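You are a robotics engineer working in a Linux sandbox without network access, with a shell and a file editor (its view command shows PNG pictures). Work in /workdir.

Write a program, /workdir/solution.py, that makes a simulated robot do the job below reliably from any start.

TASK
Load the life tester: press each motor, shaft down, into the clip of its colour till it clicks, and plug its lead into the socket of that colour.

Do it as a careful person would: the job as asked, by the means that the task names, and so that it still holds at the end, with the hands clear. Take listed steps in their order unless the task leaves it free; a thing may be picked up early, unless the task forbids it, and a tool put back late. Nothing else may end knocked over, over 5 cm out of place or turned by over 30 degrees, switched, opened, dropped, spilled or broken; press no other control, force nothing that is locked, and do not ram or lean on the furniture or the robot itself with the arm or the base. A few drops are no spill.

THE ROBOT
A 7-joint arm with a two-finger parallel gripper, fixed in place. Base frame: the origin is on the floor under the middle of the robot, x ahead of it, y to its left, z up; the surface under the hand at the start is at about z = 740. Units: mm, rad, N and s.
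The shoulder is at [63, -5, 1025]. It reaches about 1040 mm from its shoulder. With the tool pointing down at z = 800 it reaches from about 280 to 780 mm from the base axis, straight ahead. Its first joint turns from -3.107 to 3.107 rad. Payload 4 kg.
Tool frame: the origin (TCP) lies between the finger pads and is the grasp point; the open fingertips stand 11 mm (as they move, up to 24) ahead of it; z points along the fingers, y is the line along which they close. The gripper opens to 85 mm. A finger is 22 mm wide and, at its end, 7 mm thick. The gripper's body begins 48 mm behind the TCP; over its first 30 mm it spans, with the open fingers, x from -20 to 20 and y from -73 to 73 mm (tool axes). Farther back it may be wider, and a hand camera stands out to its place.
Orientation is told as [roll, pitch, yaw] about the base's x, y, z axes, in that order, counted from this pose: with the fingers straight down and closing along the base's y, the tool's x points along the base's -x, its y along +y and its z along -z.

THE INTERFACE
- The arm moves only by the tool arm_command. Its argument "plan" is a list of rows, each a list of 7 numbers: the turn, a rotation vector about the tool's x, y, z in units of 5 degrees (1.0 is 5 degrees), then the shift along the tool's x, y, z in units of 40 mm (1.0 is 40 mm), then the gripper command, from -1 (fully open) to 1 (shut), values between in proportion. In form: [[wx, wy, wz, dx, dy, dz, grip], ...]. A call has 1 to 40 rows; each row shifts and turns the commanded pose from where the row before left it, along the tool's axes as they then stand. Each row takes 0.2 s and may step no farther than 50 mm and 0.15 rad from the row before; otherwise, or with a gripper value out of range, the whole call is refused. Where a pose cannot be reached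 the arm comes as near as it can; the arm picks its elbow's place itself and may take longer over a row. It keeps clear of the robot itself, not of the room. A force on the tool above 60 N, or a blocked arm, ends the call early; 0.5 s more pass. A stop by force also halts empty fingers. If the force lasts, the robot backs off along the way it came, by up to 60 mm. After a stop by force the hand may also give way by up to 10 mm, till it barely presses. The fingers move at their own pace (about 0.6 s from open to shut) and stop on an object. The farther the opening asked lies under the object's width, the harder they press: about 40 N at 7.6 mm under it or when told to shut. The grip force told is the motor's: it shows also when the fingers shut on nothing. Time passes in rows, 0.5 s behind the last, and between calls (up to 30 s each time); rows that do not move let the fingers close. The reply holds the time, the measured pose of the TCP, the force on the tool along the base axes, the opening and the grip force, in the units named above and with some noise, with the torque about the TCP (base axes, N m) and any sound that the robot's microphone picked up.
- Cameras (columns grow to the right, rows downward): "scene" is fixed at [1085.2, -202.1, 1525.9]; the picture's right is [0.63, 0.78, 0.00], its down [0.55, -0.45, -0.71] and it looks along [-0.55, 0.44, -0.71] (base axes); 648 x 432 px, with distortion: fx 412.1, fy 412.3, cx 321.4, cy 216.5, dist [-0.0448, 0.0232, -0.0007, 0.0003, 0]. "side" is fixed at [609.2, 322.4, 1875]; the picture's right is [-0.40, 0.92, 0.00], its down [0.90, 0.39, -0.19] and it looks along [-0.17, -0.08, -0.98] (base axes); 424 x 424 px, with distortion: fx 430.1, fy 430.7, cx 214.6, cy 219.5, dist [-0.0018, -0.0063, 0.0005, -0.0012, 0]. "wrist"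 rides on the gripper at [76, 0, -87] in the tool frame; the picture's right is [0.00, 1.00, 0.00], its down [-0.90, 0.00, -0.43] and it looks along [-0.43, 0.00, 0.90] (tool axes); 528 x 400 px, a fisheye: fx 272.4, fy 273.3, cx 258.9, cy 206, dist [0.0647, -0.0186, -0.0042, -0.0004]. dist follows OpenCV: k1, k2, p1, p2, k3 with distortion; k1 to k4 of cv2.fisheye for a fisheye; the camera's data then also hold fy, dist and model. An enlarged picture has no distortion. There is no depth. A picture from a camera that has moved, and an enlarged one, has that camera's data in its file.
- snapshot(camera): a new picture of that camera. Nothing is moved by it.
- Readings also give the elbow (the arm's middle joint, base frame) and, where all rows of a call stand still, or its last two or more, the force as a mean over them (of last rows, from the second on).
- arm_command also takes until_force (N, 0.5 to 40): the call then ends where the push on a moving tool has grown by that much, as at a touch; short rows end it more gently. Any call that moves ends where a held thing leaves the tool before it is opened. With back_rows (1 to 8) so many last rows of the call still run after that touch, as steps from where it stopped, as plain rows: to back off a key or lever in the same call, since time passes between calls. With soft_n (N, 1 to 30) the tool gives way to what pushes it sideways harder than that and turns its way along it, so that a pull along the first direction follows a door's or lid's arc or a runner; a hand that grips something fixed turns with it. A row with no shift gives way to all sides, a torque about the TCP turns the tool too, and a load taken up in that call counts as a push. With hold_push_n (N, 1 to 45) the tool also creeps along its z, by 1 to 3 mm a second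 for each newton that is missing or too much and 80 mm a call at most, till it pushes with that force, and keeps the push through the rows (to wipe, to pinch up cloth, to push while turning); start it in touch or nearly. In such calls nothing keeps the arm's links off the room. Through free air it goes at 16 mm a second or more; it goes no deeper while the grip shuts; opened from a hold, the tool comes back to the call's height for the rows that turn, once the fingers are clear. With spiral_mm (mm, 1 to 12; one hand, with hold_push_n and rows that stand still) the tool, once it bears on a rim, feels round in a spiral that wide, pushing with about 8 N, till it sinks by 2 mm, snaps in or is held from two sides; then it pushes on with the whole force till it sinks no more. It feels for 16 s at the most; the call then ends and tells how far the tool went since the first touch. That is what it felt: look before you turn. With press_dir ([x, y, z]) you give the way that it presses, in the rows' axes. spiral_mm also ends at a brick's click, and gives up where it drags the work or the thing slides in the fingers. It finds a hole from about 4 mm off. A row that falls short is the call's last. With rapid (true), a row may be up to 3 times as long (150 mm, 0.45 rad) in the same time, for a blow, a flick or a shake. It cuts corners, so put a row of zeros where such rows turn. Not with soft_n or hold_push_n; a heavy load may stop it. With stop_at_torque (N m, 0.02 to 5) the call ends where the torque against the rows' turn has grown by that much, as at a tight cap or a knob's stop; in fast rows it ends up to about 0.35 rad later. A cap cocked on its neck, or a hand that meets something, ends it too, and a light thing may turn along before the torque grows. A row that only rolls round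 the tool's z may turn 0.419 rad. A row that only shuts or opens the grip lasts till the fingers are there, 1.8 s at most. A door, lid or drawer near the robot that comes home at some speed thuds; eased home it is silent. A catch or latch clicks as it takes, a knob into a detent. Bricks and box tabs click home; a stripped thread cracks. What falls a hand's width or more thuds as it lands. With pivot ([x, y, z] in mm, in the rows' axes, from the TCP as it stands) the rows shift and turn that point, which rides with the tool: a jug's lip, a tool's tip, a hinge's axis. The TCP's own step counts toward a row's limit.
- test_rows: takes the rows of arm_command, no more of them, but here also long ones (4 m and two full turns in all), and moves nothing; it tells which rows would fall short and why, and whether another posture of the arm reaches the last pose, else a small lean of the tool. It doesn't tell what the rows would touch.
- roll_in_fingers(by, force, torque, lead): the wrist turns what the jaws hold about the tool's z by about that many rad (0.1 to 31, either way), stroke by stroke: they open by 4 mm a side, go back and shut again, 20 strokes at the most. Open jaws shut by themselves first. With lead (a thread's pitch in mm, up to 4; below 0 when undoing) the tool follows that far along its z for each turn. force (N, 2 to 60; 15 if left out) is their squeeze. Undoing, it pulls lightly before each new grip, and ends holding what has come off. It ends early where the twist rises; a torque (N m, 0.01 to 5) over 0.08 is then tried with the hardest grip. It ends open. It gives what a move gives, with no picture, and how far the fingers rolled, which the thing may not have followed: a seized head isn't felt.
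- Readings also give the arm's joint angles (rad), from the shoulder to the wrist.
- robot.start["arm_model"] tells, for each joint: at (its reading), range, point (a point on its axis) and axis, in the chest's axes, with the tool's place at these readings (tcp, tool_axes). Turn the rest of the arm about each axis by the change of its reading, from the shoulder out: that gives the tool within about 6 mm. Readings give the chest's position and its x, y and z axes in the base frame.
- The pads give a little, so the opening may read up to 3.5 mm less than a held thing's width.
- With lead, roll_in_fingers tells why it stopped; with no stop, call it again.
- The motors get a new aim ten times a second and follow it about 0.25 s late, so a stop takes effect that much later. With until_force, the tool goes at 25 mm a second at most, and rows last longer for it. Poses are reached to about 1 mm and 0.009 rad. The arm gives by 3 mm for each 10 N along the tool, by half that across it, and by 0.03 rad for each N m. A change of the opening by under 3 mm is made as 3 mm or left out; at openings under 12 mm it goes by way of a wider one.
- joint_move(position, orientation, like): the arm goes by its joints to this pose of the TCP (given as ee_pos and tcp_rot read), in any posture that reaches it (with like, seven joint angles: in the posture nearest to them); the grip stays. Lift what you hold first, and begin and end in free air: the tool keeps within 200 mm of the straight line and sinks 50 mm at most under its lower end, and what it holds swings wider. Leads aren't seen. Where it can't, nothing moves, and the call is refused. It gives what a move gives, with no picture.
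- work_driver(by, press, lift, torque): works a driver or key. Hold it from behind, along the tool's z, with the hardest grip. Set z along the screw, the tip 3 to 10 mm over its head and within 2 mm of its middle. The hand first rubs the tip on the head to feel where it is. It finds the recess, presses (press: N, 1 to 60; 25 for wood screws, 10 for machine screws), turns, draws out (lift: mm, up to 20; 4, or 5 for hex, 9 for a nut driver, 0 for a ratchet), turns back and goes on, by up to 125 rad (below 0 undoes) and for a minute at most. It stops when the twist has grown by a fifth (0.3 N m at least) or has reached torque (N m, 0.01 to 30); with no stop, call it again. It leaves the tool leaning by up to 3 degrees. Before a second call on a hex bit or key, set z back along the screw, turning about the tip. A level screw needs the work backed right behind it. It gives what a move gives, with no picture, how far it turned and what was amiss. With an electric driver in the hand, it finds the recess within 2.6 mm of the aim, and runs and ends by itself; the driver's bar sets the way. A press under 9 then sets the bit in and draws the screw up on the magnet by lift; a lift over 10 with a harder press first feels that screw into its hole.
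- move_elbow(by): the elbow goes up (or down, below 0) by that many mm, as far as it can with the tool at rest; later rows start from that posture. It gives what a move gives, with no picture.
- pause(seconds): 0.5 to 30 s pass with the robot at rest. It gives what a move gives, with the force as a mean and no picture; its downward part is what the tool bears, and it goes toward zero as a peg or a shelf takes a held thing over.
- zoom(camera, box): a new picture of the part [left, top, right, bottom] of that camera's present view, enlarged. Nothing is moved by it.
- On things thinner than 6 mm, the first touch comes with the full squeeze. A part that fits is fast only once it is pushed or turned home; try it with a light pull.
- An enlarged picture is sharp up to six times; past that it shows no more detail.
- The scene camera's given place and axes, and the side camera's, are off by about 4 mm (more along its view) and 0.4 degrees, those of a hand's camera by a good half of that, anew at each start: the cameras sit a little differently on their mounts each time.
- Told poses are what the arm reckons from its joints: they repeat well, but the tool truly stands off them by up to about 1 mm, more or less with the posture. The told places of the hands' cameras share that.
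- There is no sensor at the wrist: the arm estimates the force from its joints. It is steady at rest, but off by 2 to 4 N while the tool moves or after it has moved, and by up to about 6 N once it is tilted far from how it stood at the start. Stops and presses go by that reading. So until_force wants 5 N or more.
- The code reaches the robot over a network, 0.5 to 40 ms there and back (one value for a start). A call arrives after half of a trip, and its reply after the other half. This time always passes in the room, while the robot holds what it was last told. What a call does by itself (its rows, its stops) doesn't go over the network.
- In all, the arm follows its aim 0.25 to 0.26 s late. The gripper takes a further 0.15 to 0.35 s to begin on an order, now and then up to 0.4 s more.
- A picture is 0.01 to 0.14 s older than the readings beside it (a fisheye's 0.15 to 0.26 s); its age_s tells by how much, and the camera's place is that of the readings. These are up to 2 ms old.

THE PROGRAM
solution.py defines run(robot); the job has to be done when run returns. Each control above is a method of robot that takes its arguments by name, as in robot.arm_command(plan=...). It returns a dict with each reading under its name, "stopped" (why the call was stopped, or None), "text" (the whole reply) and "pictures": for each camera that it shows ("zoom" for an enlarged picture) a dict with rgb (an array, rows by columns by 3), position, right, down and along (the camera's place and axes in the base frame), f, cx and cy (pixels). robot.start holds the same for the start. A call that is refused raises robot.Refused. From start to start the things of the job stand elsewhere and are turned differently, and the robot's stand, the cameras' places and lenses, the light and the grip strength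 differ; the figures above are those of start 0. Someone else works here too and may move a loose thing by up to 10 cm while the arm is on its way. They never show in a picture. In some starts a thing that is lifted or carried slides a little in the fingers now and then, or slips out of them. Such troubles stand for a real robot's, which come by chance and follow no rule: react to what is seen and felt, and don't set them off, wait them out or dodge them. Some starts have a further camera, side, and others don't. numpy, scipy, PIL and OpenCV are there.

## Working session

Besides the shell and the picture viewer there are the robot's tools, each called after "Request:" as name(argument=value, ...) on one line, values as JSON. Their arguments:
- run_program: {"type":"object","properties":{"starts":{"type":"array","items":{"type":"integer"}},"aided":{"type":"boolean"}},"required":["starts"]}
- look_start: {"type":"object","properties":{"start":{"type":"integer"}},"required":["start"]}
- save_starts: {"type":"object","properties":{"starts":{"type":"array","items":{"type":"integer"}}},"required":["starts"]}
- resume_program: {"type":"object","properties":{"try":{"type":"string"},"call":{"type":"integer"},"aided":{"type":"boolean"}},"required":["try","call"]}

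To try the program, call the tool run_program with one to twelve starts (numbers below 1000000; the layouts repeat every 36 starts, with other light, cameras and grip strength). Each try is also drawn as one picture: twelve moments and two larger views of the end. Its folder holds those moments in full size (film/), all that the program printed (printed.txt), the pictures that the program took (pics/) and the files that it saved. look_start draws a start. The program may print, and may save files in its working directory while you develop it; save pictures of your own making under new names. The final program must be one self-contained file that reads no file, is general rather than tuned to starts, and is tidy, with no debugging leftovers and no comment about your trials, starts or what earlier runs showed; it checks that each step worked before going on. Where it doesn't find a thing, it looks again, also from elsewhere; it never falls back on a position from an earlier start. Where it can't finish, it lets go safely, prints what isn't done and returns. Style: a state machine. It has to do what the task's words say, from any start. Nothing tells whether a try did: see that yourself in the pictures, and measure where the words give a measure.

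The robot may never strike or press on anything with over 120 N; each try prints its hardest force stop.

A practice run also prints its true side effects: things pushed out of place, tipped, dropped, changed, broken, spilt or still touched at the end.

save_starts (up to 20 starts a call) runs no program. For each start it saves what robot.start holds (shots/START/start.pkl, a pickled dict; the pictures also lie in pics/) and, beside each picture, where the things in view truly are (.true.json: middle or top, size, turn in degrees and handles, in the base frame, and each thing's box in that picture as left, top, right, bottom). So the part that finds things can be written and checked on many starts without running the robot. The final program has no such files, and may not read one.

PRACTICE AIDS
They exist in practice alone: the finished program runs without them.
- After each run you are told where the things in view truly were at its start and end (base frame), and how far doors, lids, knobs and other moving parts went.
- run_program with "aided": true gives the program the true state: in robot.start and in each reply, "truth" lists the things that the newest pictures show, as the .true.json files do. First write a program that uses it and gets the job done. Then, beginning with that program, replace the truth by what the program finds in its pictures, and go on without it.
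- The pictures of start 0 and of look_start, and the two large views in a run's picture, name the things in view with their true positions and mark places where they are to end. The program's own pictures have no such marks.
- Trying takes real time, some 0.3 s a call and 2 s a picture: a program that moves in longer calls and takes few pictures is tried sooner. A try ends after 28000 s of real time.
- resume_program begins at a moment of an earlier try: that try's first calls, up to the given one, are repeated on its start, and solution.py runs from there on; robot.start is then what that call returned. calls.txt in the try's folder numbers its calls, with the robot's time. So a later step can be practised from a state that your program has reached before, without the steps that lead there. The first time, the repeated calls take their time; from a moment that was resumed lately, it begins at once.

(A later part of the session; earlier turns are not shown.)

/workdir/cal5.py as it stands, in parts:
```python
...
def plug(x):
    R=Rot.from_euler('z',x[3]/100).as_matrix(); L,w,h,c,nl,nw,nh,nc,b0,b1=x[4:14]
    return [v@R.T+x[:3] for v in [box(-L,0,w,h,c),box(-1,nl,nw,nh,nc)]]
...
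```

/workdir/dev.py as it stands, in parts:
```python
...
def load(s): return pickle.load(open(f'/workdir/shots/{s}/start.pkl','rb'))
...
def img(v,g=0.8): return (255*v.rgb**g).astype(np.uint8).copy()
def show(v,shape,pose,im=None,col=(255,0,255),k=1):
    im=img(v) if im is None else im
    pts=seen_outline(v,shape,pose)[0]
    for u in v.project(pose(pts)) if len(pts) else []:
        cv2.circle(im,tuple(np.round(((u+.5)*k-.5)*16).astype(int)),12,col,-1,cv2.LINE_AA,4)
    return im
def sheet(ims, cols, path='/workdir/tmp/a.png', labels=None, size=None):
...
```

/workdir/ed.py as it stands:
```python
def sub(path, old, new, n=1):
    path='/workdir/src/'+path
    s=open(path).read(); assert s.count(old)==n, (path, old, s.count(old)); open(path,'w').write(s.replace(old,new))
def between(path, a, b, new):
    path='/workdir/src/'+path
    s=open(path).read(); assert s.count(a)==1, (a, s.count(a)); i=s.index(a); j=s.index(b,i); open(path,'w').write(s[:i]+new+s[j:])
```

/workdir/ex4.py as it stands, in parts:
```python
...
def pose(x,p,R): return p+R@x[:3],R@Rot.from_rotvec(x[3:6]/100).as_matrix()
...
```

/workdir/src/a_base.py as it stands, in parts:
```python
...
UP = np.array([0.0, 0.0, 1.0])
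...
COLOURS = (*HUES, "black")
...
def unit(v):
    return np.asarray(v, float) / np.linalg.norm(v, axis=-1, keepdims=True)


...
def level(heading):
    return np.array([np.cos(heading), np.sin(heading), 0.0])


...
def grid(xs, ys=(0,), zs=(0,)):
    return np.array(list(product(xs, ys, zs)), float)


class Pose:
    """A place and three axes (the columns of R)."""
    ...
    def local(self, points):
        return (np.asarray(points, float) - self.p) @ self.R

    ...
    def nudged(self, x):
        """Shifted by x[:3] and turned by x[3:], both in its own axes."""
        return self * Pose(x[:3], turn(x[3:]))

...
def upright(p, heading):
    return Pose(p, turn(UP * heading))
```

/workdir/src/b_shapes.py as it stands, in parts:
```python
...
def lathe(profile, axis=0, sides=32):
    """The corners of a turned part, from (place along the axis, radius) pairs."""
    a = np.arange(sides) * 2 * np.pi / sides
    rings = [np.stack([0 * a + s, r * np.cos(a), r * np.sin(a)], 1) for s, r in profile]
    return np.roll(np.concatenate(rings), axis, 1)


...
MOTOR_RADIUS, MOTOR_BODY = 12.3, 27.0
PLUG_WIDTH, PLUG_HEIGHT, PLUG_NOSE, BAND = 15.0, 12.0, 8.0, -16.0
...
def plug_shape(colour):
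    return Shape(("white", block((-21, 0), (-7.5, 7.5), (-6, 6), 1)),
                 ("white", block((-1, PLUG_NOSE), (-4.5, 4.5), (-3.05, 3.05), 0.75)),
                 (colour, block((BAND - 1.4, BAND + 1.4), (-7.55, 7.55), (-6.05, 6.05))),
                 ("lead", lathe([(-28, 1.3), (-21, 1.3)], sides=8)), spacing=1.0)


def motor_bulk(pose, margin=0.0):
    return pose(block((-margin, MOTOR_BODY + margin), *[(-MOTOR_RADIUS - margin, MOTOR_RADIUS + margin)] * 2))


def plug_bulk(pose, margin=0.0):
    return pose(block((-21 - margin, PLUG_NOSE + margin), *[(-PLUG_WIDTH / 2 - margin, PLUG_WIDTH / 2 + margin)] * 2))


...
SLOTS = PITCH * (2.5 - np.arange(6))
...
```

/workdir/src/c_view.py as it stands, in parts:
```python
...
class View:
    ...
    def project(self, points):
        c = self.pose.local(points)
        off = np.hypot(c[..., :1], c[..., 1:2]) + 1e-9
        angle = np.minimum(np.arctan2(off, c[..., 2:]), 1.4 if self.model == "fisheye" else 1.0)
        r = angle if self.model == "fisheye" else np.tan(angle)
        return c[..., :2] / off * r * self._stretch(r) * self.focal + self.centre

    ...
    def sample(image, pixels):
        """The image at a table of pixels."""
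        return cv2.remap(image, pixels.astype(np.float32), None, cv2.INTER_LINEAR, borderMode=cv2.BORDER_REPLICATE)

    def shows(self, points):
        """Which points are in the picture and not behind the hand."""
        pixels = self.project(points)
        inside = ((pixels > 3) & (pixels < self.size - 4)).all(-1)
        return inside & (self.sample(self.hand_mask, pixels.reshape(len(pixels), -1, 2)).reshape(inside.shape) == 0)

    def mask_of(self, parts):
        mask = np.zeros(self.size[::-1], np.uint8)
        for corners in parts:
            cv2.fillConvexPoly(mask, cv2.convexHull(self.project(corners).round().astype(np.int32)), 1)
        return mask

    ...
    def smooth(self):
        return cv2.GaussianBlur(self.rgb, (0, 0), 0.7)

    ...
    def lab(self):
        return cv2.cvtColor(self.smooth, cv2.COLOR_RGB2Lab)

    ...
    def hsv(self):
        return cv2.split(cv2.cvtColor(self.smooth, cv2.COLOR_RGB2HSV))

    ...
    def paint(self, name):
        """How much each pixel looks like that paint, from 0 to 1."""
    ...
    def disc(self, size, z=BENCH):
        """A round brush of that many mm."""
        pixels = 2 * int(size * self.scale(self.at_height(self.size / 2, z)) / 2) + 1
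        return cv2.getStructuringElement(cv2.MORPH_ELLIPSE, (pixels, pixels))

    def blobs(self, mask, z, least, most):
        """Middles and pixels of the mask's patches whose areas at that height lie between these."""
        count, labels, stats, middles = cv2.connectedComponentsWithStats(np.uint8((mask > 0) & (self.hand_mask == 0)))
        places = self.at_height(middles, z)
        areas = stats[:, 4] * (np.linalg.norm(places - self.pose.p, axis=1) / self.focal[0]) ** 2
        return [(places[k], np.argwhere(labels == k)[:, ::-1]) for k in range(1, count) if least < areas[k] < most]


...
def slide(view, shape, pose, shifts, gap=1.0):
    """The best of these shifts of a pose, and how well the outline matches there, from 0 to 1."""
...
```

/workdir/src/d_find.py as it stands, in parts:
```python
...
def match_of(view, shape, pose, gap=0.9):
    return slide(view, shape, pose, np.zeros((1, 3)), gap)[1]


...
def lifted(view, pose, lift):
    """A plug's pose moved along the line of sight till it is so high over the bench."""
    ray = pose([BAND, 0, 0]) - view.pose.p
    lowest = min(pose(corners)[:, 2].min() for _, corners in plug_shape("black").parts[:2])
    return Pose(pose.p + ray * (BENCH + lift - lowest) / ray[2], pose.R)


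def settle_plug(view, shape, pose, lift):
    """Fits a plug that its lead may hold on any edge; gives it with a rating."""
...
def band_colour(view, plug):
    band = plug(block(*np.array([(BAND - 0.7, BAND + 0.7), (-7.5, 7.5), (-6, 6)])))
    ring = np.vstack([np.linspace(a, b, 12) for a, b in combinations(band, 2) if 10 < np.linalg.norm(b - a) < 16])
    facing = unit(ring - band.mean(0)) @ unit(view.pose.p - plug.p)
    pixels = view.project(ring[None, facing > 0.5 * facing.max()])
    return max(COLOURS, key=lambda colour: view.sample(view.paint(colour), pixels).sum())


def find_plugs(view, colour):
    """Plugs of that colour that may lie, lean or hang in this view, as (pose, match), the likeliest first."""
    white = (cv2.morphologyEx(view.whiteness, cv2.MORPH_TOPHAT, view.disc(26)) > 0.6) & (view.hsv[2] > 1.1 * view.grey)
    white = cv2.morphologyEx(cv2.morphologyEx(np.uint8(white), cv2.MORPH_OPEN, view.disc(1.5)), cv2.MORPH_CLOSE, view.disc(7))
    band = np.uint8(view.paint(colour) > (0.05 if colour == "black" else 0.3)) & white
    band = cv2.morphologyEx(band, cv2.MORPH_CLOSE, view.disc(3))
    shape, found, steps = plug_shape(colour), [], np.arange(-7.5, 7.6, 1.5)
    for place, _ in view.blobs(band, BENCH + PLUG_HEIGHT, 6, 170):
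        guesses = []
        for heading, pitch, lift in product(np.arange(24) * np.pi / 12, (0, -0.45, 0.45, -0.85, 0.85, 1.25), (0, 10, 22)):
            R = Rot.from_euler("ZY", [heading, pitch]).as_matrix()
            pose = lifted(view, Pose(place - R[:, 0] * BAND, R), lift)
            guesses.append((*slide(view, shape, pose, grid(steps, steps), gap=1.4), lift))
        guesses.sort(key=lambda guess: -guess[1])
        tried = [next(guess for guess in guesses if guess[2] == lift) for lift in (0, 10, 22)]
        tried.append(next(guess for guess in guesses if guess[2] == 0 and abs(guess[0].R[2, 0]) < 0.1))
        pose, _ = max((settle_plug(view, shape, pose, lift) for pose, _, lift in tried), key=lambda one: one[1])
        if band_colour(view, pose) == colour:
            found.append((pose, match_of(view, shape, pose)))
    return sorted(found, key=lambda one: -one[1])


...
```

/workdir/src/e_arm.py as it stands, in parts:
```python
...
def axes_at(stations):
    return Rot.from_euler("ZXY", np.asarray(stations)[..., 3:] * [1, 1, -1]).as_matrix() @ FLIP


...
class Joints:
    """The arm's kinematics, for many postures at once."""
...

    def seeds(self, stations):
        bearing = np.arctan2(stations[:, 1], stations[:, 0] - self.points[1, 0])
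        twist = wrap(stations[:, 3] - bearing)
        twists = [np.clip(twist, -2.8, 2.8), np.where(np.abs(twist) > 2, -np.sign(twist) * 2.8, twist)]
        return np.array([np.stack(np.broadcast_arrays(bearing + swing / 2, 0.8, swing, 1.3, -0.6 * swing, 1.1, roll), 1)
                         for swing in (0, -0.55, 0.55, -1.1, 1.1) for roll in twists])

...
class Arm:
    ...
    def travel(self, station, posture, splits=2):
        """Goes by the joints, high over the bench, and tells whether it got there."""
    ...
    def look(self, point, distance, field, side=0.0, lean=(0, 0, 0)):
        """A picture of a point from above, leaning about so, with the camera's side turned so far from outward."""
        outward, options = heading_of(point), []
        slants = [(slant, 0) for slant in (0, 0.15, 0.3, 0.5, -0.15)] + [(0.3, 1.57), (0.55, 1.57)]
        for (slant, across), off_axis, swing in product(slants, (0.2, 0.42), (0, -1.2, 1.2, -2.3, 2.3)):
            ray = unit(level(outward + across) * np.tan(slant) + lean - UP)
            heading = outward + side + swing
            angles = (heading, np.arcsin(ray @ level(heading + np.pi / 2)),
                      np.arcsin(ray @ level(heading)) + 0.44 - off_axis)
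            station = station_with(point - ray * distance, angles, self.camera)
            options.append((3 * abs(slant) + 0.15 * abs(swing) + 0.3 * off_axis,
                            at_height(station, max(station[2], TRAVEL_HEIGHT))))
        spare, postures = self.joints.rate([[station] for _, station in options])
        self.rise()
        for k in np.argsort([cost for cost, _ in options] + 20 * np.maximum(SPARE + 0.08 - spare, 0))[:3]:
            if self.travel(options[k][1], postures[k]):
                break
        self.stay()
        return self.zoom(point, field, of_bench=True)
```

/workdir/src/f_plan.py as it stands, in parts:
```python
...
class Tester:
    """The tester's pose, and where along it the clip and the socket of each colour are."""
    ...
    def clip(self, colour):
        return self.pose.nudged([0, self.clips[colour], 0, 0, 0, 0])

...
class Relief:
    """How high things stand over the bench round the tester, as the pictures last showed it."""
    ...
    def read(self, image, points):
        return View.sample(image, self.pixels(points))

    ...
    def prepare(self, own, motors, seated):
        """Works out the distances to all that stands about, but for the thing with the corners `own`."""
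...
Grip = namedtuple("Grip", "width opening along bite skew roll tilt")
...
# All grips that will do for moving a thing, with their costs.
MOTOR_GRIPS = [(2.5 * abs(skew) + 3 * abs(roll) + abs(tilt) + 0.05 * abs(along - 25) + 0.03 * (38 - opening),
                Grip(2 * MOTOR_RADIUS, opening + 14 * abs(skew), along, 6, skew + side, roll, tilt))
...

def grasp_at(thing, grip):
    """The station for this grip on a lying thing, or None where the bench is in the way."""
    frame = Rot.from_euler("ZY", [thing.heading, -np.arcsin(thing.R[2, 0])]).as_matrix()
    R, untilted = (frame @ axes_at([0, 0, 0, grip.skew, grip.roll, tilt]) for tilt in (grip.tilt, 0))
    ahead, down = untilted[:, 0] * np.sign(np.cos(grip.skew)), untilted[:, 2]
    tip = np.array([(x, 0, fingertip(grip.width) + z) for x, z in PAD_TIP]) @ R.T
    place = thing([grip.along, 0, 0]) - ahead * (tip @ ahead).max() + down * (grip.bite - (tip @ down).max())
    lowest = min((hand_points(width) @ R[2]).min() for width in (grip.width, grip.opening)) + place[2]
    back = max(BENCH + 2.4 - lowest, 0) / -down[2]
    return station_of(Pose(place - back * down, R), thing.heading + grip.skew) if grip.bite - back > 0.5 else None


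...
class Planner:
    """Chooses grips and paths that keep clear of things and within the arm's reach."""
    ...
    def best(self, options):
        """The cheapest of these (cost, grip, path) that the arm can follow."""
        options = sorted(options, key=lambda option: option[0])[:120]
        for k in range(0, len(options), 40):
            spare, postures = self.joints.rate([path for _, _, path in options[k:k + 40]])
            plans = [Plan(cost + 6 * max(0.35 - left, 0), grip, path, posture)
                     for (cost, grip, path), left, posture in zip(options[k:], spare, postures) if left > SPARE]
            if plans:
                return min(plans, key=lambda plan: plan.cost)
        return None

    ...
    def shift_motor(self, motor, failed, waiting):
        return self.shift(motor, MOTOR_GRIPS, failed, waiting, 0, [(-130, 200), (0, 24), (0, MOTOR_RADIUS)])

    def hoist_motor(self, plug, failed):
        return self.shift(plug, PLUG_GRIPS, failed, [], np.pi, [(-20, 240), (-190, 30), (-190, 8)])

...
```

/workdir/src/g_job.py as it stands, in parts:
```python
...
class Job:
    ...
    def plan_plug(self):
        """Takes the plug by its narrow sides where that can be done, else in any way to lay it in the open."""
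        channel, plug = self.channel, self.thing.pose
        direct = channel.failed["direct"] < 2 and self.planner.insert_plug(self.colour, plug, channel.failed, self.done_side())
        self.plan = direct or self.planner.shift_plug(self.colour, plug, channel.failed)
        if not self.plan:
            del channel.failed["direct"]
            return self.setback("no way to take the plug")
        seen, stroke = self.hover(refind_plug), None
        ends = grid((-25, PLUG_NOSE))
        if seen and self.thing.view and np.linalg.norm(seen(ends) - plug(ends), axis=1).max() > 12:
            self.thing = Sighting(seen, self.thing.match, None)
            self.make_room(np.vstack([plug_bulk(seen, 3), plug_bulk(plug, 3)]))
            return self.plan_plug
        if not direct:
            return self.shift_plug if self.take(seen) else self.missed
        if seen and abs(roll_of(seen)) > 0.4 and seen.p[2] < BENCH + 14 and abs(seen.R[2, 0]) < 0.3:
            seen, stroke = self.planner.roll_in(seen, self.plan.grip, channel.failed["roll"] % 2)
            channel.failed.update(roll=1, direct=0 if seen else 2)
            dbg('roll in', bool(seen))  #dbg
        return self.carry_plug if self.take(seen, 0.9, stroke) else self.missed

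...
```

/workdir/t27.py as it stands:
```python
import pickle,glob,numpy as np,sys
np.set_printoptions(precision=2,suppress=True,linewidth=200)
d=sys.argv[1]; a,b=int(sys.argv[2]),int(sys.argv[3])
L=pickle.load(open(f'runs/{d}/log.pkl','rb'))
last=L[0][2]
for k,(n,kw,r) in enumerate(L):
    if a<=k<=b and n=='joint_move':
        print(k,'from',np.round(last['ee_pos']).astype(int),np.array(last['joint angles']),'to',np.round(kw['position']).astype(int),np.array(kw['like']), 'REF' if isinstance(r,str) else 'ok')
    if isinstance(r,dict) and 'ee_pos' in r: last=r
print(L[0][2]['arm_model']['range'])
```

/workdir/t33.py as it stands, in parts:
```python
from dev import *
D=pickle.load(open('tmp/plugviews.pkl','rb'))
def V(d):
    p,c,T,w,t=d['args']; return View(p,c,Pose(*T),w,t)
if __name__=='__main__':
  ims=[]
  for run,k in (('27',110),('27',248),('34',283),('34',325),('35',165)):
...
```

```bash
cd /workdir && cat > tmp/e.py <<'E'
exec(open('ed.py').read())
between('d_find.py','def band_colour','def find_plugs','''def band_colour(view, plug):
    corner = np.array([np.inf, PLUG_WIDTH / 2, PLUG_HEIGHT / 2])
    ring = plug(lathe([(BAND, 10)]).clip(-corner, corner))
    facing = unit(ring - plug([BAND, 0, 0])) @ unit(view.pose.p - plug.p)
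    pixels = view.project(ring[None, facing > 0.5 * facing.max()])
    return max(COLOURS, key=lambda colour: view.sample(view.paint(colour), pixels).sum())


''')
E
python tmp/e.py; cat > t35.py <<'E'
from t33 import *
import dev
_bc=dev.band_colour
ims=[]
for run,k in (('34',283),('34',304),('34',325)):
    d=next(d for d in D if d['run']=='039_start'+run and d['k']==k); view=V(d); colour=d['colour']
    im=img(view)
    def bc(v,p):
        c=_bc(v,p); print(k,p.p.round(),round(np.arcsin(-p.R[2,0]),2),c,match_of(v,plug_shape(colour),p)); show(view,plug_shape(colour),p,im); return c
    dev.band_colour=bc
    f=find_plugs(view,colour)
    u=view.project(np.array([579.,-251,755])).astype(int); ims.append(cv2.resize(im[max(u[1]-60,0):u[1]+60,u[0]-60:u[0]+60],None,fx=3.5,fy=3.5))
sheet(ims,3)
E
python t35.py
```

```text
283 [ 577. -251.  753.] 1.56 blue 0.8608954548835754
304 [ 569. -257.  775.] -0.79 black 0.42274904251098633
325 [ 573. -245.  767.] 1.21 black 0.5827332735061646
```

View /workdir/tmp/a.png

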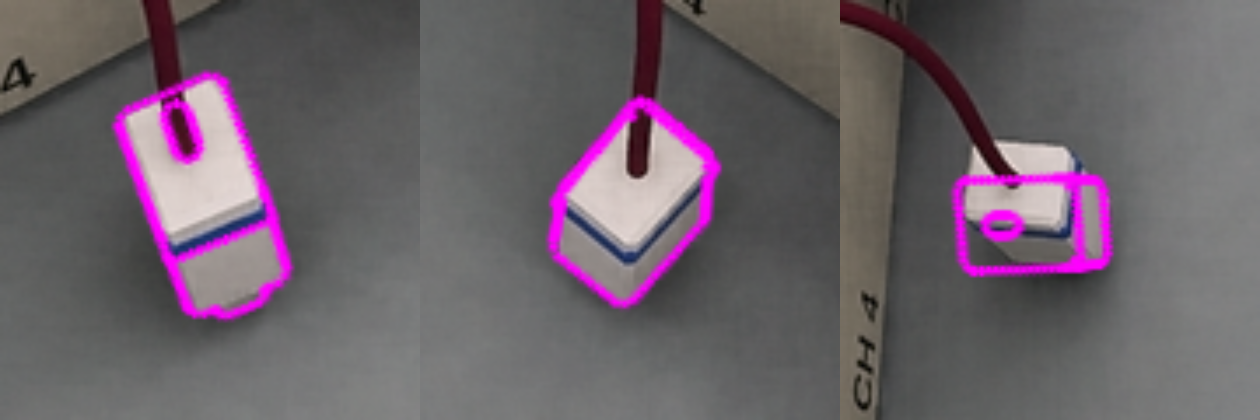

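```bash
cd /workdir && cat > tmp/e.py <<'E'
exec(open('ed.py').read())
sub('d_find.py','(0, -0.45, 0.45, -0.85, 0.85, 1.25), (0, 10, 22)','(0, -0.45, 0.45, -0.9, 0.9, 1.5), (0, 10, 22)')
sub('d_find.py','''        tried.append(next(guess for guess in guesses if guess[2] == 0 and abs(guess[0].R[2, 0]) < 0.1))
        pose, _ = max((settle_plug(view, shape, pose, lift) for pose, _, lift in tried), key=lambda one: one[1])
''','''        tried += [next(guess for guess in guesses if guess[2] == 0 and abs(guess[0].R[2, 0] - rise) < 0.1) for rise in (0, -1)]
        pose, _ = max((settle_plug(view, shape, pose, lift) for pose, _, lift in tried), key=lambda one: one[1])
''')
E
python tmp/e.py; python t35.py; cat > t36.py <<'E'
from t33 import *
from multiprocessing import Pool
def f(i):
    d=D[i]; t=time.time(); r=find_plugs(V(d),d['colour']); return [(p.p,p.R,m) for p,m in r], time.time()-t
if __name__=='__main__':
    cv2.setNumThreads(1)
    with Pool(2) as P: R=P.map(f,range(len(D)),4)
    pickle.dump(R,open('tmp/plugres.pkl','wb'))
E
OMP_NUM_THREADS=1 OPENBLAS_NUM_THREADS=1 timeout 3000 python t36.py > tmp/t36.out 2>&1 &
sleep 1
```

```text
283 [ 579. -251.  748.] 1.56 blue 0.8647720217704773
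304 [ 579. -251.  748.] 1.56 blue 0.7522211670875549
325 [ 580. -251.  748.] 1.56 blue 0.8595286011695862
```

```bash
cd /workdir && cat > tmp/e.py <<'E'
exec(open('ed.py').read())
between('f_plan.py','MOTOR_GRIPS = [','\n\ndef grasp_at','''TILTS = (0, -0.4, 0.4, -0.75, 0.75, -1.05, 1.05)
MOTOR_GRIPS = [(2.5 * abs(skew) + 3 * abs(roll) + abs(tilt) + 0.05 * abs(along - 25) + 0.03 * (38 - opening),
                Grip(2 * MOTOR_RADIUS, opening + 14 * abs(skew), along, 6, skew + side, roll, tilt))
               for skew, side, roll, tilt, along, opening
               in product((0, -0.5, 0.5, -1, 1), (0, np.pi), (0, -0.25, 0.25), TILTS, (19, 25, 33), (38, 32))]
PLUG_GRIPS = [(abs(tilt) + 2 * abs(skew) + 0.05 * abs(along) + 0.05 * (27 - opening),
               Grip(PLUG_WIDTH, opening + 10 * skew ** 2, along, 3, skew + side, 0, tilt))
              for side, skew, tilt, along, opening
              in product((0, np.pi), (0, -0.4, 0.4, -0.8, 0.8), TILTS, (0, -10, 12), (27, 21))]
''')
sub('f_plan.py','''        options = sorted(options, key=lambda option: option[0])[:120]
''','''        options = sorted((option for option in options if self.joints.spans(option[2])), key=lambda option: option[0])[:120]
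''')
sub('e_arm.py','''    def seeds(self, stations):
''','''    def spans(self, path):
        """Whether the arm is long enough for these stations."""
        shoulder, elbow, wrist = self.points[1::2]
        wrists = np.array(path)[:, :3] + axes_at(path) @ self.tool.local(wrist)
        return np.linalg.norm(wrists - shoulder, axis=1).max() < np.linalg.norm([elbow - shoulder, wrist - elbow], axis=1).sum()

    def seeds(self, stations):
''')
E
python tmp/e.py; cat > t37.py <<'E'
from dev import *
st=load(27); J=Joints(st)
print(J.points, np.linalg.norm(np.diff(J.points[1::2],axis=0),axis=1), J.tool.local(J.points[5]))
order=['red','yellow','green','blue','orange','black']
T=Tester(upright([600,-250,810.5],0),dict(zip(order,SLOTS)),dict(zip(order,SLOTS)))
R=Relief(T); P=Planner(J,T,R); R.prepare(motor_bulk(upright([729,-685,752.3],0)),[],[])
t=time.time()
m=upright([729,-685,752.3],np.radians(200)); m=m.nudged([-19,0,0,0,0,0])
l=P.shift_motor(m,Counter(),[]); print('motor',l and (l[0].grip,l[0].cost,l[1].cost),time.time()-t)
for h in (16,196):
  p=upright([660,-678,746],np.radians(h)); l=P.hoist_motor(p,Counter()); print('plug',l and (l[0].grip,l[0].cost,l[1].cost),time.time()-t)
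for r in (900,950,1000,1040):
    out=''
    for h in np.arange(12)*np.pi/6:
        c=r*level(-0.75)
        m=upright(c+UP*752.3,-0.75+h).nudged([-19,0,0,0,0,0]); p=upright(c+UP*746,-0.75+h)
        out+=' '+('M' if P.shift_motor(m,Counter(),[]) else '-')+('P' if P.hoist_motor(p,Counter()) else '-')
    print(r,out,time.time()-t,flush=True)
E
timeout 550 python t37.py
```

```text
[[  60.1    0.   896.3]
 [  55.9   -3.3 1024.7]
 [  85.9  -51.8 1227.3]
 [ 126.   -92.4 1429.9]
 [ 256.  -253.2 1402.2]
 [ 319.5 -336.7 1388.2]
 [ 319.9 -336.8 1220.8]] [420.76 314.43] [   0.08   -0.32 -309.5 ]
motor (Grip(width=24.6, opening=52, along=25, bite=6, skew=2.141592653589793, roll=0, tilt=1.05), np.float32(3.55), np.float64(1.07868494270497)) 0.5661735534667969
plug (Grip(width=15.0, opening=28.6, along=0, bite=3, skew=-0.4, roll=0, tilt=1.05), np.float32(1.85), np.float64(0.6935811127762923)) 0.8670499324798584
plug (Grip(width=15.0, opening=33.4, along=0, bite=3, skew=-0.8, roll=0, tilt=-0.75), np.float32(2.35), np.float64(0.6935811127762923)) 1.1174824237823486
900  MP MP MP MP MP MP MP MP MP MP MP MP 9.603833675384521
950  MP MP MP MP MP MP MP MP M- MP MP MP 17.96803569793701
1000  MP MP MP M- MP MP MP M- MP M- MP MP 25.69810461997986
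1040  MP MP MP -- MP MP MP M- M- -- MP MP 32.87320923805237
```

```bash
cd /workdir && cat > tmp/e.py <<'E'
exec(open('ed.py').read())
sub('g_job.py','and abs(seen.R[2, 0]) < 0.3:','and -0.5 < seen.R[2, 0] < 0.3:')
E
python tmp/e.py; python t27.py 039_start31 129 205 | cut -c1-160 | awk 'NR<=14 || NR%6==0'; grep -v REFUSED runs/039_start31/log.txt | awk -F'[][]' '($2>=125 && $2<=232)' | grep -v "> " | cut -c1-120; cat tmp/t36.out
```

```text
130 from [ 680 -665  930] [-0.83  1.17  0.04  0.49 -0.1   0.74  0.1 ] to [ 554 -707  930] [-0.91  1.44 -0.91  0.03  0.69  1.5   0.26] REF
131 from [ 680 -665  930] [-0.83  1.17  0.04  0.49 -0.1   0.74  0.1 ] to [ 677 -597 1000] [-0.74  1.42 -0.4   0.03  0.28  1.73  0.29] REF
132 from [ 680 -665  930] [-0.83  1.17  0.04  0.49 -0.1   0.74  0.1 ] to [ 675 -548 1000] [-0.73  1.45 -0.12  0.03  0.04  2.04  0.22] REF
133 from [ 680 -665  930] [-0.83  1.17  0.04  0.49 -0.1   0.74  0.1 ] to [ 537 -689  930] [-1.16  1.35  1.23  0.03 -1.45  1.56 -0.1 ] REF
134 from [ 680 -665  930] [-0.83  1.17  0.04  0.49 -0.1   0.74  0.1 ] to [ 517 -741 1000] [-1.1   1.29  0.74  0.03 -0.86  1.42 -0.2 ] REF
135 from [ 680 -665  930] [-0.83  1.17  0.04  0.49 -0.1   0.74  0.1 ] to [ 549 -735 1000] [-1.03  1.3   0.45  0.03 -0.53  1.36 -0.18] REF
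136 from [ 680 -665  930] [-0.83  1.17  0.04  0.49 -0.1   0.74  0.1 ] to [ 607 -701  930] [-1.02  1.32  1.52  0.03 -1.47  1.42 -1.43] REF
137 from [ 680 -665  930] [-0.83  1.17  0.04  0.49 -0.1   0.74  0.1 ] to [ 533 -755 1000] [-1.03  1.27  0.86  0.03 -0.84  1.29 -0.82] REF
138 from [ 680 -665  930] [-0.83  1.17  0.04  0.49 -0.1   0.74  0.1 ] to [ 563 -746 1000] [-0.99  1.29  0.5   0.03 -0.5   1.24 -0.46] REF
141 from [ 680 -665  930] [-0.83  1.17  0.04  0.49 -0.1   0.74  0.1 ] to [ 602 -587  930] [-0.93  1.01 -0.09  0.71 -0.15  0.99  0.18] ok
144 from [ 602 -586  930] [-0.92  1.   -0.07  0.72 -0.17  0.98  0.18] to [ 630 -920  930] [-1.13  1.37 -1.01  0.29  1.02  1.07  1.87] REF
145 from [ 602 -586  930] [-0.92  1.   -0.07  0.72 -0.17  0.98  0.18] to [ 599 -641 1000] [-0.9   1.27 -0.53  0.03  0.41  1.48  1.15] ok
146 from [ 598 -639 1000] [-0.92  1.22 -0.14  0.04  0.02  1.41  1.13] to [ 630 -920  930] [-1.13  1.37 -1.01  0.29  1.02  1.07  1.87] REF
147 from [ 598 -639 1000] [-0.92  1.22 -0.14  0.04  0.02  1.41  1.13] to [ 543 -702 1000] [-0.95  1.29 -0.56  0.03  0.51  1.6   1.64] REF
151 from [ 598 -639 1000] [-0.92  1.22 -0.14  0.04  0.02  1.41  1.13] to [ 705 -874  956] [-1.05  1.18 -0.69  0.76  1.29  0.73  2.89] REF
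159 from [ 598 -639  999] [-0.92  1.22 -0.14  0.04  0.02  1.41  1.13] to [ 773 -795  930] [-0.95  1.37 -0.98  0.29  1.01  1.09  1.85] REF
165 from [ 593 -665  999] [-0.82  1.23  0.03  0.04  0.19  1.34  2.15] to [ 594 -682 1000] [-0.78  1.27 -0.34  0.03  0.71  1.31  2.69] ok
173 from [ 594 -682 1000] [-0.78  1.25 -0.01  0.04  0.38  1.29  2.69] to [ 584 -648 1000] [-0.9   1.27  0.8   0.03 -0.7   1.6   1.16] REF
181 from [ 594 -682 1000] [-0.78  1.25 -0.01  0.04  0.38  1.29  2.69] to [ 657 -673 1000] [-0.78  1.25 -0.47  0.03  0.7   1.3   2.95] REF
187 from [ 612 -666 1000] [-0.78  1.24 -0.08  0.05  0.38  1.29  2.83] to [ 796 -848  930] [-0.84  1.36 -0.6   0.42  1.31  0.78  3.05] REF
195 from [ 647 -642 1000] [-0.74  1.25 -0.11  0.03  0.39  1.28  2.93] to [ 696 -641 1000] [-0.7   1.28 -0.46  0.03  0.73  1.24  3.02] REF
201 from [ 669 -641  999] [-0.64  1.27  1.64  0.04  1.91 -1.26  0.1 ] to [ 918 -676  940] [-0.74  1.21 -0.64  0.73  1.34  0.73  3.05] REF
[125] truth [] 0
[129] motor orange [ 775.2 -758.1  752.3] (array([ 775.6, -736.2,  759.5]), 0.36)
[140] plug orange None 0
[143] plug orange None 0
[155] plug orange None 0
[168] plug orange None 0
[179] plug orange None 0
[191] plug orange None 0
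[205] plug orange None 0
[205] SETBACK orange plug not found 26.9
[229] motor orange [449.9 182.3 752.3] (array([438.8, 180.2, 752.5]), 0.68)
[229] lead side -0.0 -1.0
[229] plan orange 5 0.4 [38 25  6  0  0  0] turn 0.0 lean -3.02
[232] hover [1.  0.4 0.5] 753.0 pitch -0.15 roll -0.0 0.57
```

```bash
cd /workdir && cat > tmp/e.py <<'E'
exec(open('ed.py').read())
sub('e_arm.py','''            if self.travel(options[k][1], postures[k]):
''','''            if self.travel(options[k][1], postures[k], splits=2 * (spare[k] > 0)):
''')
E
python tmp/e.py; for i in $(seq 56); do [ -f tmp/plugres.pkl ] && break; sleep 10; done; ls tmp/plugres.pkl
```

```text
tmp/plugres.pkl
```

```bash
cd /workdir; cat > t38.py <<'E'
from t33 import *
import re
R=pickle.load(open('tmp/plugres.pkl','rb'))
print('time',np.percentile([t for _,t in R],[50,90,100]))
tp=[];fp=[];miss=[];blk=[]
for d,(r,t) in zip(D,R):
    old=float(d['txt'].split()[-1]); best=r[0][2] if r else 0
    if d['colour']=='black':
        blk.append((old,best))
        if abs(old-best)>0.25: print('black',d['run'],d['k'],old,round(best,2))
        continue
    tr=np.array(d['truth'][0]['centre']) if d['truth'] else None
    v=V(d); vis=tr is not None and v.shows(tr[None]+grid((-12,12),(-12,12))).all()
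    hit=False
    for j,(p,Rm,m) in enumerate(r):
        ok=tr is not None and np.linalg.norm((p+Rm@[-6.5,0,0]-tr)[:2])<12
        (tp if ok else fp).append(m); hit|=ok and j==0
        if not ok and m>0.55: print('FP',d['run'],d['k'],d['colour'],round(m,2),p.round(),tr)
        if ok and m<0.6: print('weak',d['run'],d['k'],d['colour'],round(m,2),old)
    if vis and not hit: print('MISS',d['run'],d['k'],d['colour'],old,tr)
print(np.histogram(tp,np.arange(0,1.11,.1))[0],np.histogram(fp,np.arange(0,1.11,.1))[0])
print(np.histogram([b for a,b in blk],np.arange(0,1.11,.1))[0])
E
python t38.py
```

```text
time [ 2.94  6.47 45.88]
FP 037_start13 153 orange 0.57 [ 536. -303.  760.] [ 398. -304.  746.]
FP 037_start14 199 yellow 0.56 [ 582. -102.  783.] [ 438. -109.  746.]
FP 037_start14 437 red 0.62 [586. -52. 749.] [461. -68. 748.]
FP 037_start15 127 red 0.6 [ 665. -154.  781.] [527. -85. 746.]
FP 037_start17 293 orange 1.0 [172. 546. 757.] [ 11. 595. 750.]
MISS 037_start17 293 orange 1.0 [ 11. 595. 750.]
weak 037_start17 352 blue 0.49 0.49
FP 037_start17 369 blue 0.57 [574. 317. 779.] [413. 255. 749.]
FP 037_start17 613 red 0.56 [453. 428. 784.] [354. 342. 747.]
FP 037_start17 739 green 0.7 [537. 343. 783.] [501. 227. 746.]
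FP 037_start18 186 orange 0.57 [ 614. -342.  749.] [ 446. -341.  746.]
FP 037_start18 402 yellow 0.6 [ 601. -145.  748.] [ 436. -193.  746.]
FP 037_start19 259 green 0.61 [ 579. -158.  749.] [ 453. -190.  748.]
FP 037_start20 530 red 0.56 [585. -66. 766.] [ 459. -113.  748.]
black 038_start17 30 0.0 0.29
FP 038_start17 308 orange 0.62 [385. 293. 760.] [408. 182. 749.]
FP 038_start17 410 blue 0.68 [667. 250. 778.] [656. 170. 748.]
FP 038_start17 845 red 0.61 [435. 418. 768.] [353. 342. 747.]
FP 038_start21 88 red 0.55 [372. 516. 782.] [295. 399. 746.]
FP 038_start21 309 green 0.57 [222. 481. 747.] [318. 631. 746.]
black 038_start22 36 0.28 0
FP 038_start22 454 yellow 0.58 [ 566. -113.  747.] [ 455. -113.  746.]
FP 038_start23 661 red 0.64 [308. 383. 784.] [466. 504. 746.]
FP 038_start25 366 yellow 0.59 [598. -53. 759.] [482. -78. 750.]
black 039_start27 110 0.41 0.92
black 039_start27 119 0.0 0.91
black 039_start27 125 0.0 0.91
black 039_start27 128 0.0 0.39
black 039_start27 131 0.0 0.45
MISS 039_start27 251 orange 0.82 [ 510. -370.  753.]
MISS 039_start27 472 orange 0.0 [ 502. -373.  754.]
FP 039_start27 640 yellow 0.69 [ 560. -183.  759.] [ 451. -178.  746.]
black 039_start30 30 0.0 0.64
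FP 039_start30 361 green 0.64 [603. 365. 749.] [507. 259. 746.]
MISS 039_start31 179 orange 0.0 [481. 141. 746.]
FP 039_start32 599 red 0.56 [530. 327. 769.] [394. 305. 749.]
FP 039_start32 733 red 0.69 [538. 351. 770.] [394. 304. 749.]
FP 039_start32 796 red 0.63 [551. 359. 746.] [395. 306. 749.]
FP 039_start32 864 red 0.58 [542. 337. 749.] [393. 306. 749.]
FP 039_start33 161 yellow 0.56 [ 614. -274.  785.] [ 515. -200.  746.]
FP 039_start33 506 blue 0.61 [ 510. -350.  760.] [ 438. -292.  749.]
MISS 039_start34 289 blue 0.0 [ 579. -251.  755.]
MISS 039_start34 310 blue 0.0 [ 579. -251.  755.]
FP 039_start34 597 red 0.72 [763. 142. 783.] [752. 146. 746.]
FP 039_start34 686 red 0.59 [ 647. -137.  782.] [513. -44. 747.]
black 039_start35 69 0.0 0.52
black 039_start35 75 0.0 0.44
black 039_start35 165 0.45 0.84
black 039_start35 174 0.0 0.69
black 039_start35 177 0.43 0.88
black 039_start35 183 0.0 0.42
black 039_start35 186 0.0 0.45
FP 039_start35 624 red 0.62 [ 587. -235.  748.] [ 484. -123.  747.]
[  0   0   0   0   1   0   3   8  64 184   1] [ 3  2  6 43 98 51 13  2  0  0  1]
[16  0  2  3  5  1  3  6 24 36  0]
```

```bash
cd /workdir && cat > t39.py <<'E'
from t33 import *
R=pickle.load(open('tmp/plugres.pkl','rb'))
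A=[];B=[]
for d,(r,t) in zip(D,R):
    if d['colour']=='black' or not d['truth']: continue
    tr=np.array(d['truth'][0]['centre']); v=V(d)
    white=(cv2.morphologyEx(v.whiteness, cv2.MORPH_TOPHAT, v.disc(26)) > 0.6) & (v.hsv[2] > 1.1 * v.grey)
    for p,Rm,m in r:
        ok=np.linalg.norm((p+Rm@[-6.5,0,0]-tr)[:2])<12
        mask=(v.mask_of([plug_bulk(Pose(p,Rm))])>0)&white
        if mask.sum()<20: continue
        s=v.hsv[1][mask]; c=v.smooth[mask]; y=np.log((c[:,1]+.01)/(c[:,2]+.01))
        (A if ok else B).append((np.median(s),np.percentile(s,70),np.median(y),np.percentile(y,70),m))
A=np.array(A);B=np.array(B)
print(np.percentile(A,[0,5,50,95,100],axis=0)); print(np.percentile(B,[0,5,25,50,95,100],axis=0))
E
python t39.py
```

```text
[[ 0.03  0.04 -0.03 -0.01  0.49]
 [ 0.04  0.05 -0.02 -0.01  0.8 ]
 [ 0.07  0.08  0.01  0.01  0.94]
 [ 0.12  0.13  0.03  0.04  0.97]
 [ 0.15  0.15  0.04  0.05  1.  ]]
[[ 0.05  0.06 -0.83 -0.79  0.  ]
 [ 0.06  0.07 -0.05 -0.02  0.3 ]
 [ 0.19  0.2   0.1   0.12  0.4 ]
 [ 0.22  0.24  0.14  0.15  0.46]
 [ 0.38  0.63  0.18  0.24  0.62]
 [ 0.86  0.89  0.82  0.96  1.  ]]
```

```bash
cd /workdir && cat > tmp/e.py <<'E'
exec(open('ed.py').read())
sub('d_find.py','''    white = cv2.morphologyEx(cv2.morphologyEx(np.uint8(white), cv2.MORPH_OPEN''','''    white &= view.smooth[..., 1] < 1.08 * view.smooth[..., 2]
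    white = cv2.morphologyEx(cv2.morphologyEx(np.uint8(white), cv2.MORPH_OPEN''')
E
python tmp/e.py; rm tmp/plugres.pkl; OMP_NUM_THREADS=1 OPENBLAS_NUM_THREADS=1 timeout 570 python t36.py; python t38.py
```

```text
time [1.9  3.61 5.33]
FP 037_start13 441 red 0.64 [574. -50. 765.] [405. -43. 747.]
weak 037_start17 352 blue 0.49 0.49
black 038_start17 30 0.0 0.29
FP 038_start17 410 blue 0.68 [667. 250. 778.] [656. 170. 748.]
black 038_start22 36 0.28 0
FP 038_start23 661 red 0.62 [308. 383. 783.] [466. 504. 746.]
FP 038_start23 760 red 0.6 [568. 366. 782.] [451. 237. 747.]
black 039_start27 110 0.41 0.92
black 039_start27 119 0.0 0.91
black 039_start27 125 0.0 0.91
MISS 039_start27 251 orange 0.82 [ 510. -370.  753.]
MISS 039_start27 472 orange 0.0 [ 502. -373.  754.]
MISS 039_start27 481 orange 0.86 [ 502. -373.  754.]
black 039_start30 30 0.0 0.64
MISS 039_start30 505 yellow 0.38 [707. 196. 788.]
MISS 039_start30 514 yellow 0.0 [707. 196. 788.]
MISS 039_start31 179 orange 0.0 [481. 141. 746.]
MISS 039_start34 289 blue 0.0 [ 579. -251.  755.]
MISS 039_start34 310 blue 0.0 [ 579. -251.  755.]
FP 039_start34 597 red 0.72 [763. 142. 783.] [752. 146. 746.]
black 039_start35 72 0.58 0
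black 039_start35 165 0.45 0.84
black 039_start35 174 0.0 0.69
black 039_start35 177 0.43 0.88
[  0   0   0   0   1   0   1   8  63 184   1] [ 0  1  1 14 19  8  4  1  0  0  0]
[23  0  2  2  0  0  3  6 24 36  0]
```

```bash
cd /workdir; cat > t34.py <<'E'
from t33 import *
R=pickle.load(open('tmp/plugres.pkl','rb'))
ims=[];lab=[]
for run,k in (('039_start27',251),('039_start27',472),('039_start27',481),('039_start30',505),('039_start30',514),('039_start34',289),('039_start34',597),('038_start17',410),('038_start23',661),('037_start13',441),('038_start23',760),('037_start17',352)):
    i=next(i for i,d in enumerate(D) if d['run']==run and d['k']==k); d=D[i]; view=V(d); colour=d['colour']
    im=img(view)
    for p,Rm,m in R[i][0]: show(view,plug_shape(colour),Pose(p,Rm),im)
    u=view.project(np.array(d['truth'][0]['centre'])).astype(int); cv2.circle(im,tuple(map(int,u)),35,(0,255,0),1)
    ims.append(im); lab.append(f'{run[-7:]} {k} {colour} {[round(m,2) for _,_,m in R[i][0]]}')
sheet(ims,4,size=350,labels=lab)
E
python t34.py
```

```text
(no output)
```

View /workdir/tmp/a.png

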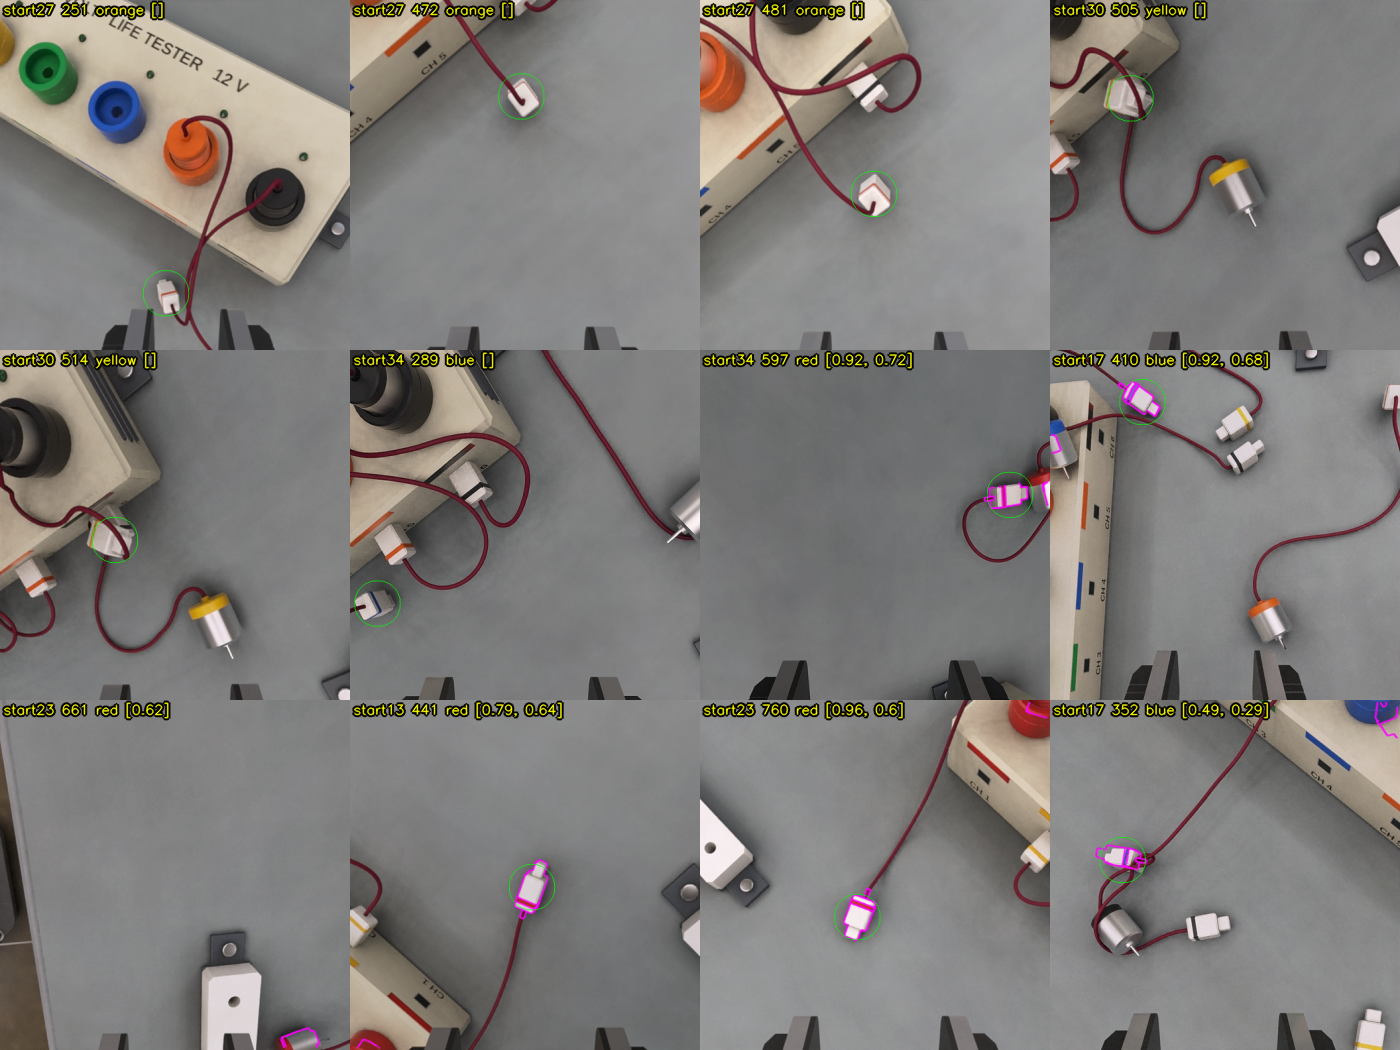

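```bash
cd /workdir && cat > t35.py <<'E'
from t33 import *
import dev
_bc=dev.band_colour
ims=[]
for run,k in (('27',251),('27',481),('27',472),('34',289)):
    d=next(d for d in D if d['run']=='039_start'+run and d['k']==k); view=V(d); colour=d['colour']
    im=img(view)
    def bc(v,p):
        c=_bc(v,p); print(k,p.p.round(),round(np.arcsin(-p.R[2,0]),2),c,match_of(v,plug_shape(colour),p)); show(view,plug_shape(colour),p,im); return c
    dev.band_colour=bc
    f=find_plugs(view,colour)
    u=view.project(np.array(d['truth'][0]['centre'])).astype(int); w=np.s_[max(u[1]-40,0):u[1]+40,max(u[0]-40,0):u[0]+40]
    ims.append(cv2.resize(im[w],None,fx=4,fy=4)); ims.append(cv2.resize(np.uint8(255*np.dstack([view.paint('red'),view.paint(colour),view.paint('black')]))[w],None,fx=4,fy=4))
sheet(ims,4)
E
python t35.py
```

```text
251 [ 496. -366.  750.] -0.13 red 0.5469532608985901
481 [ 496. -371.  762.] -0.92 red 0.426017165184021
```

View /workdir/tmp/a.png

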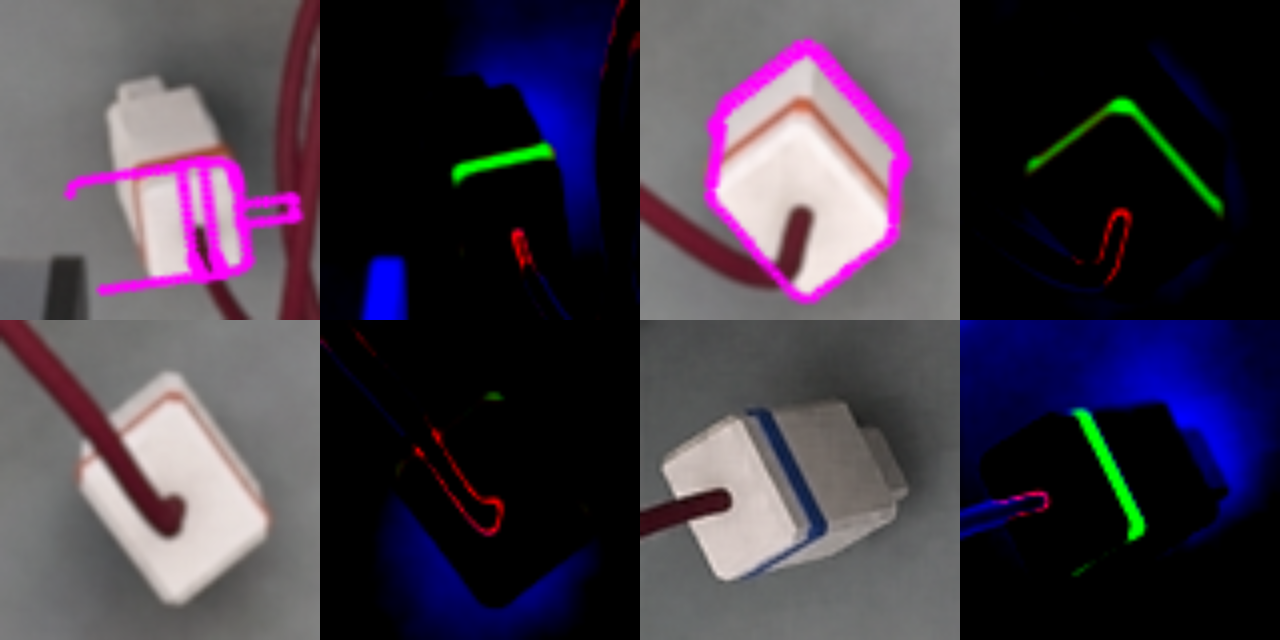

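```bash
cd /workdir && cp tmp/plugres.pkl tmp/plugres1.pkl && cp src/d_find.py tmp/d_find1.py && cat > tmp/e.py <<'E'
exec(open('ed.py').read())
between('d_find.py','''        guesses = []
        for heading, pitch, lift''','''        if band_colour(view, pose)''','''        guesses = [slide(view, shape, lifted(view, Pose(place - R[:, 0] * BAND, R), 0), grid(steps, steps), gap=1.4) for R in turns]
        guesses = [pose for pose, _ in sorted(guesses, key=lambda guess: -guess[1])]
        tried = [(next(pose for pose in guesses if abs(pose.R[2, 0] + np.sin(pitch)) < 0.1), 0) for pitch in pitches]
        tried += [(guesses[0], lift) for lift in (10, 22)]
        pose, _ = max((settle_plug(view, shape, pose, lift) for pose, lift in tried), key=lambda one: one[1])
''')
sub('d_find.py','''    for place, _ in view.blobs(band,''','''    pitches = (0, -0.45, 0.45, -0.9, 0.9, 1.5)
    turns = Rot.from_euler("ZYX", grid(np.arange(24) * np.pi / 12, pitches, np.arange(3) * np.pi / 3)).as_matrix()
    for place, _ in view.blobs(band,''')
E
python tmp/e.py; python t35.py; rm tmp/plugres.pkl; (OMP_NUM_THREADS=1 OPENBLAS_NUM_THREADS=1 timeout 1500 python t36.py; python t38.py) > tmp/t38.out 2>&1; cat tmp/t38.out
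```

```text
251 [ 512. -367.  749.] 0.79 orange 0.8227840065956116
481 [ 506. -375.  749.] 0.95 orange 0.8623331785202026
time [2.   3.77 6.05]
weak 037_start17 352 blue 0.45 0.49
black 038_start17 30 0.0 0.46
black 038_start22 30 0.0 0.27
black 038_start22 36 0.28 0
FP 038_start23 661 red 0.63 [308. 383. 781.] [466. 504. 746.]
FP 038_start23 676 red 0.55 [348. 388. 747.] [466. 504. 746.]
FP 038_start23 679 red 0.83 [442. 472. 779.] [466. 504. 746.]
FP 038_start23 688 red 0.57 [343. 373. 762.] [466. 504. 746.]
black 039_start27 110 0.41 0.92
black 039_start27 119 0.0 0.93
black 039_start27 125 0.0 0.92
MISS 039_start27 472 orange 0.0 [ 502. -373.  754.]
black 039_start30 30 0.0 0.45
MISS 039_start30 505 yellow 0.38 [707. 196. 788.]
MISS 039_start30 514 yellow 0.0 [707. 196. 788.]
MISS 039_start31 179 orange 0.0 [481. 141. 746.]
MISS 039_start34 289 blue 0.0 [ 579. -251.  755.]
MISS 039_start34 310 blue 0.0 [ 579. -251.  755.]
FP 039_start34 597 red 0.84 [792. 134. 748.] [752. 146. 746.]
black 039_start35 72 0.58 0
black 039_start35 165 0.45 0.84
black 039_start35 174 0.0 0.69
black 039_start35 177 0.43 0.88
black 039_start35 180 0.4 0
[  0   0   0   0   1   0   0   8  64 185   1] [ 0  1  1  8 21  8  1  0  2  0  0]
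[23  0  1  2  2  0  2  6 22 38  0]
```

```bash
cd /workdir && cat > t34.py <<'E'
from t33 import *
R=pickle.load(open('tmp/plugres.pkl','rb'))
ims=[];lab=[]
for run,k in (('039_start34',597),('038_start23',679),('038_start23',676),('039_start35',72)):
    i=next(i for i,d in enumerate(D) if d['run']==run and d['k']==k); d=D[i]; view=V(d); colour=d['colour']
    im=img(view)
    for p,Rm,m in R[i][0]: show(view,plug_shape(colour),Pose(p,Rm),im)
    ims.append(im); lab.append(f'{run[-7:]} {k} {colour} {[round(m,2) for _,_,m in R[i][0]]}'); print(d['txt'])
sheet(ims,2,labels=lab)
E
python t34.py
```

```text
[597] plug red (array([108.1, 189.7, -64.6]), 3.04, -0.0) 0.92
[679] plug red (array([ 41.7, 172.5, -63.5]), -2.89, -0.02) 0.66
[676] plug red (array([-150.6,  167.9,  -41.1]), -2.9, 1.55) 0.5
[72] plug black (array([111.1,  99.8, -63. ]), 1.7, 1.52) 0.58
```

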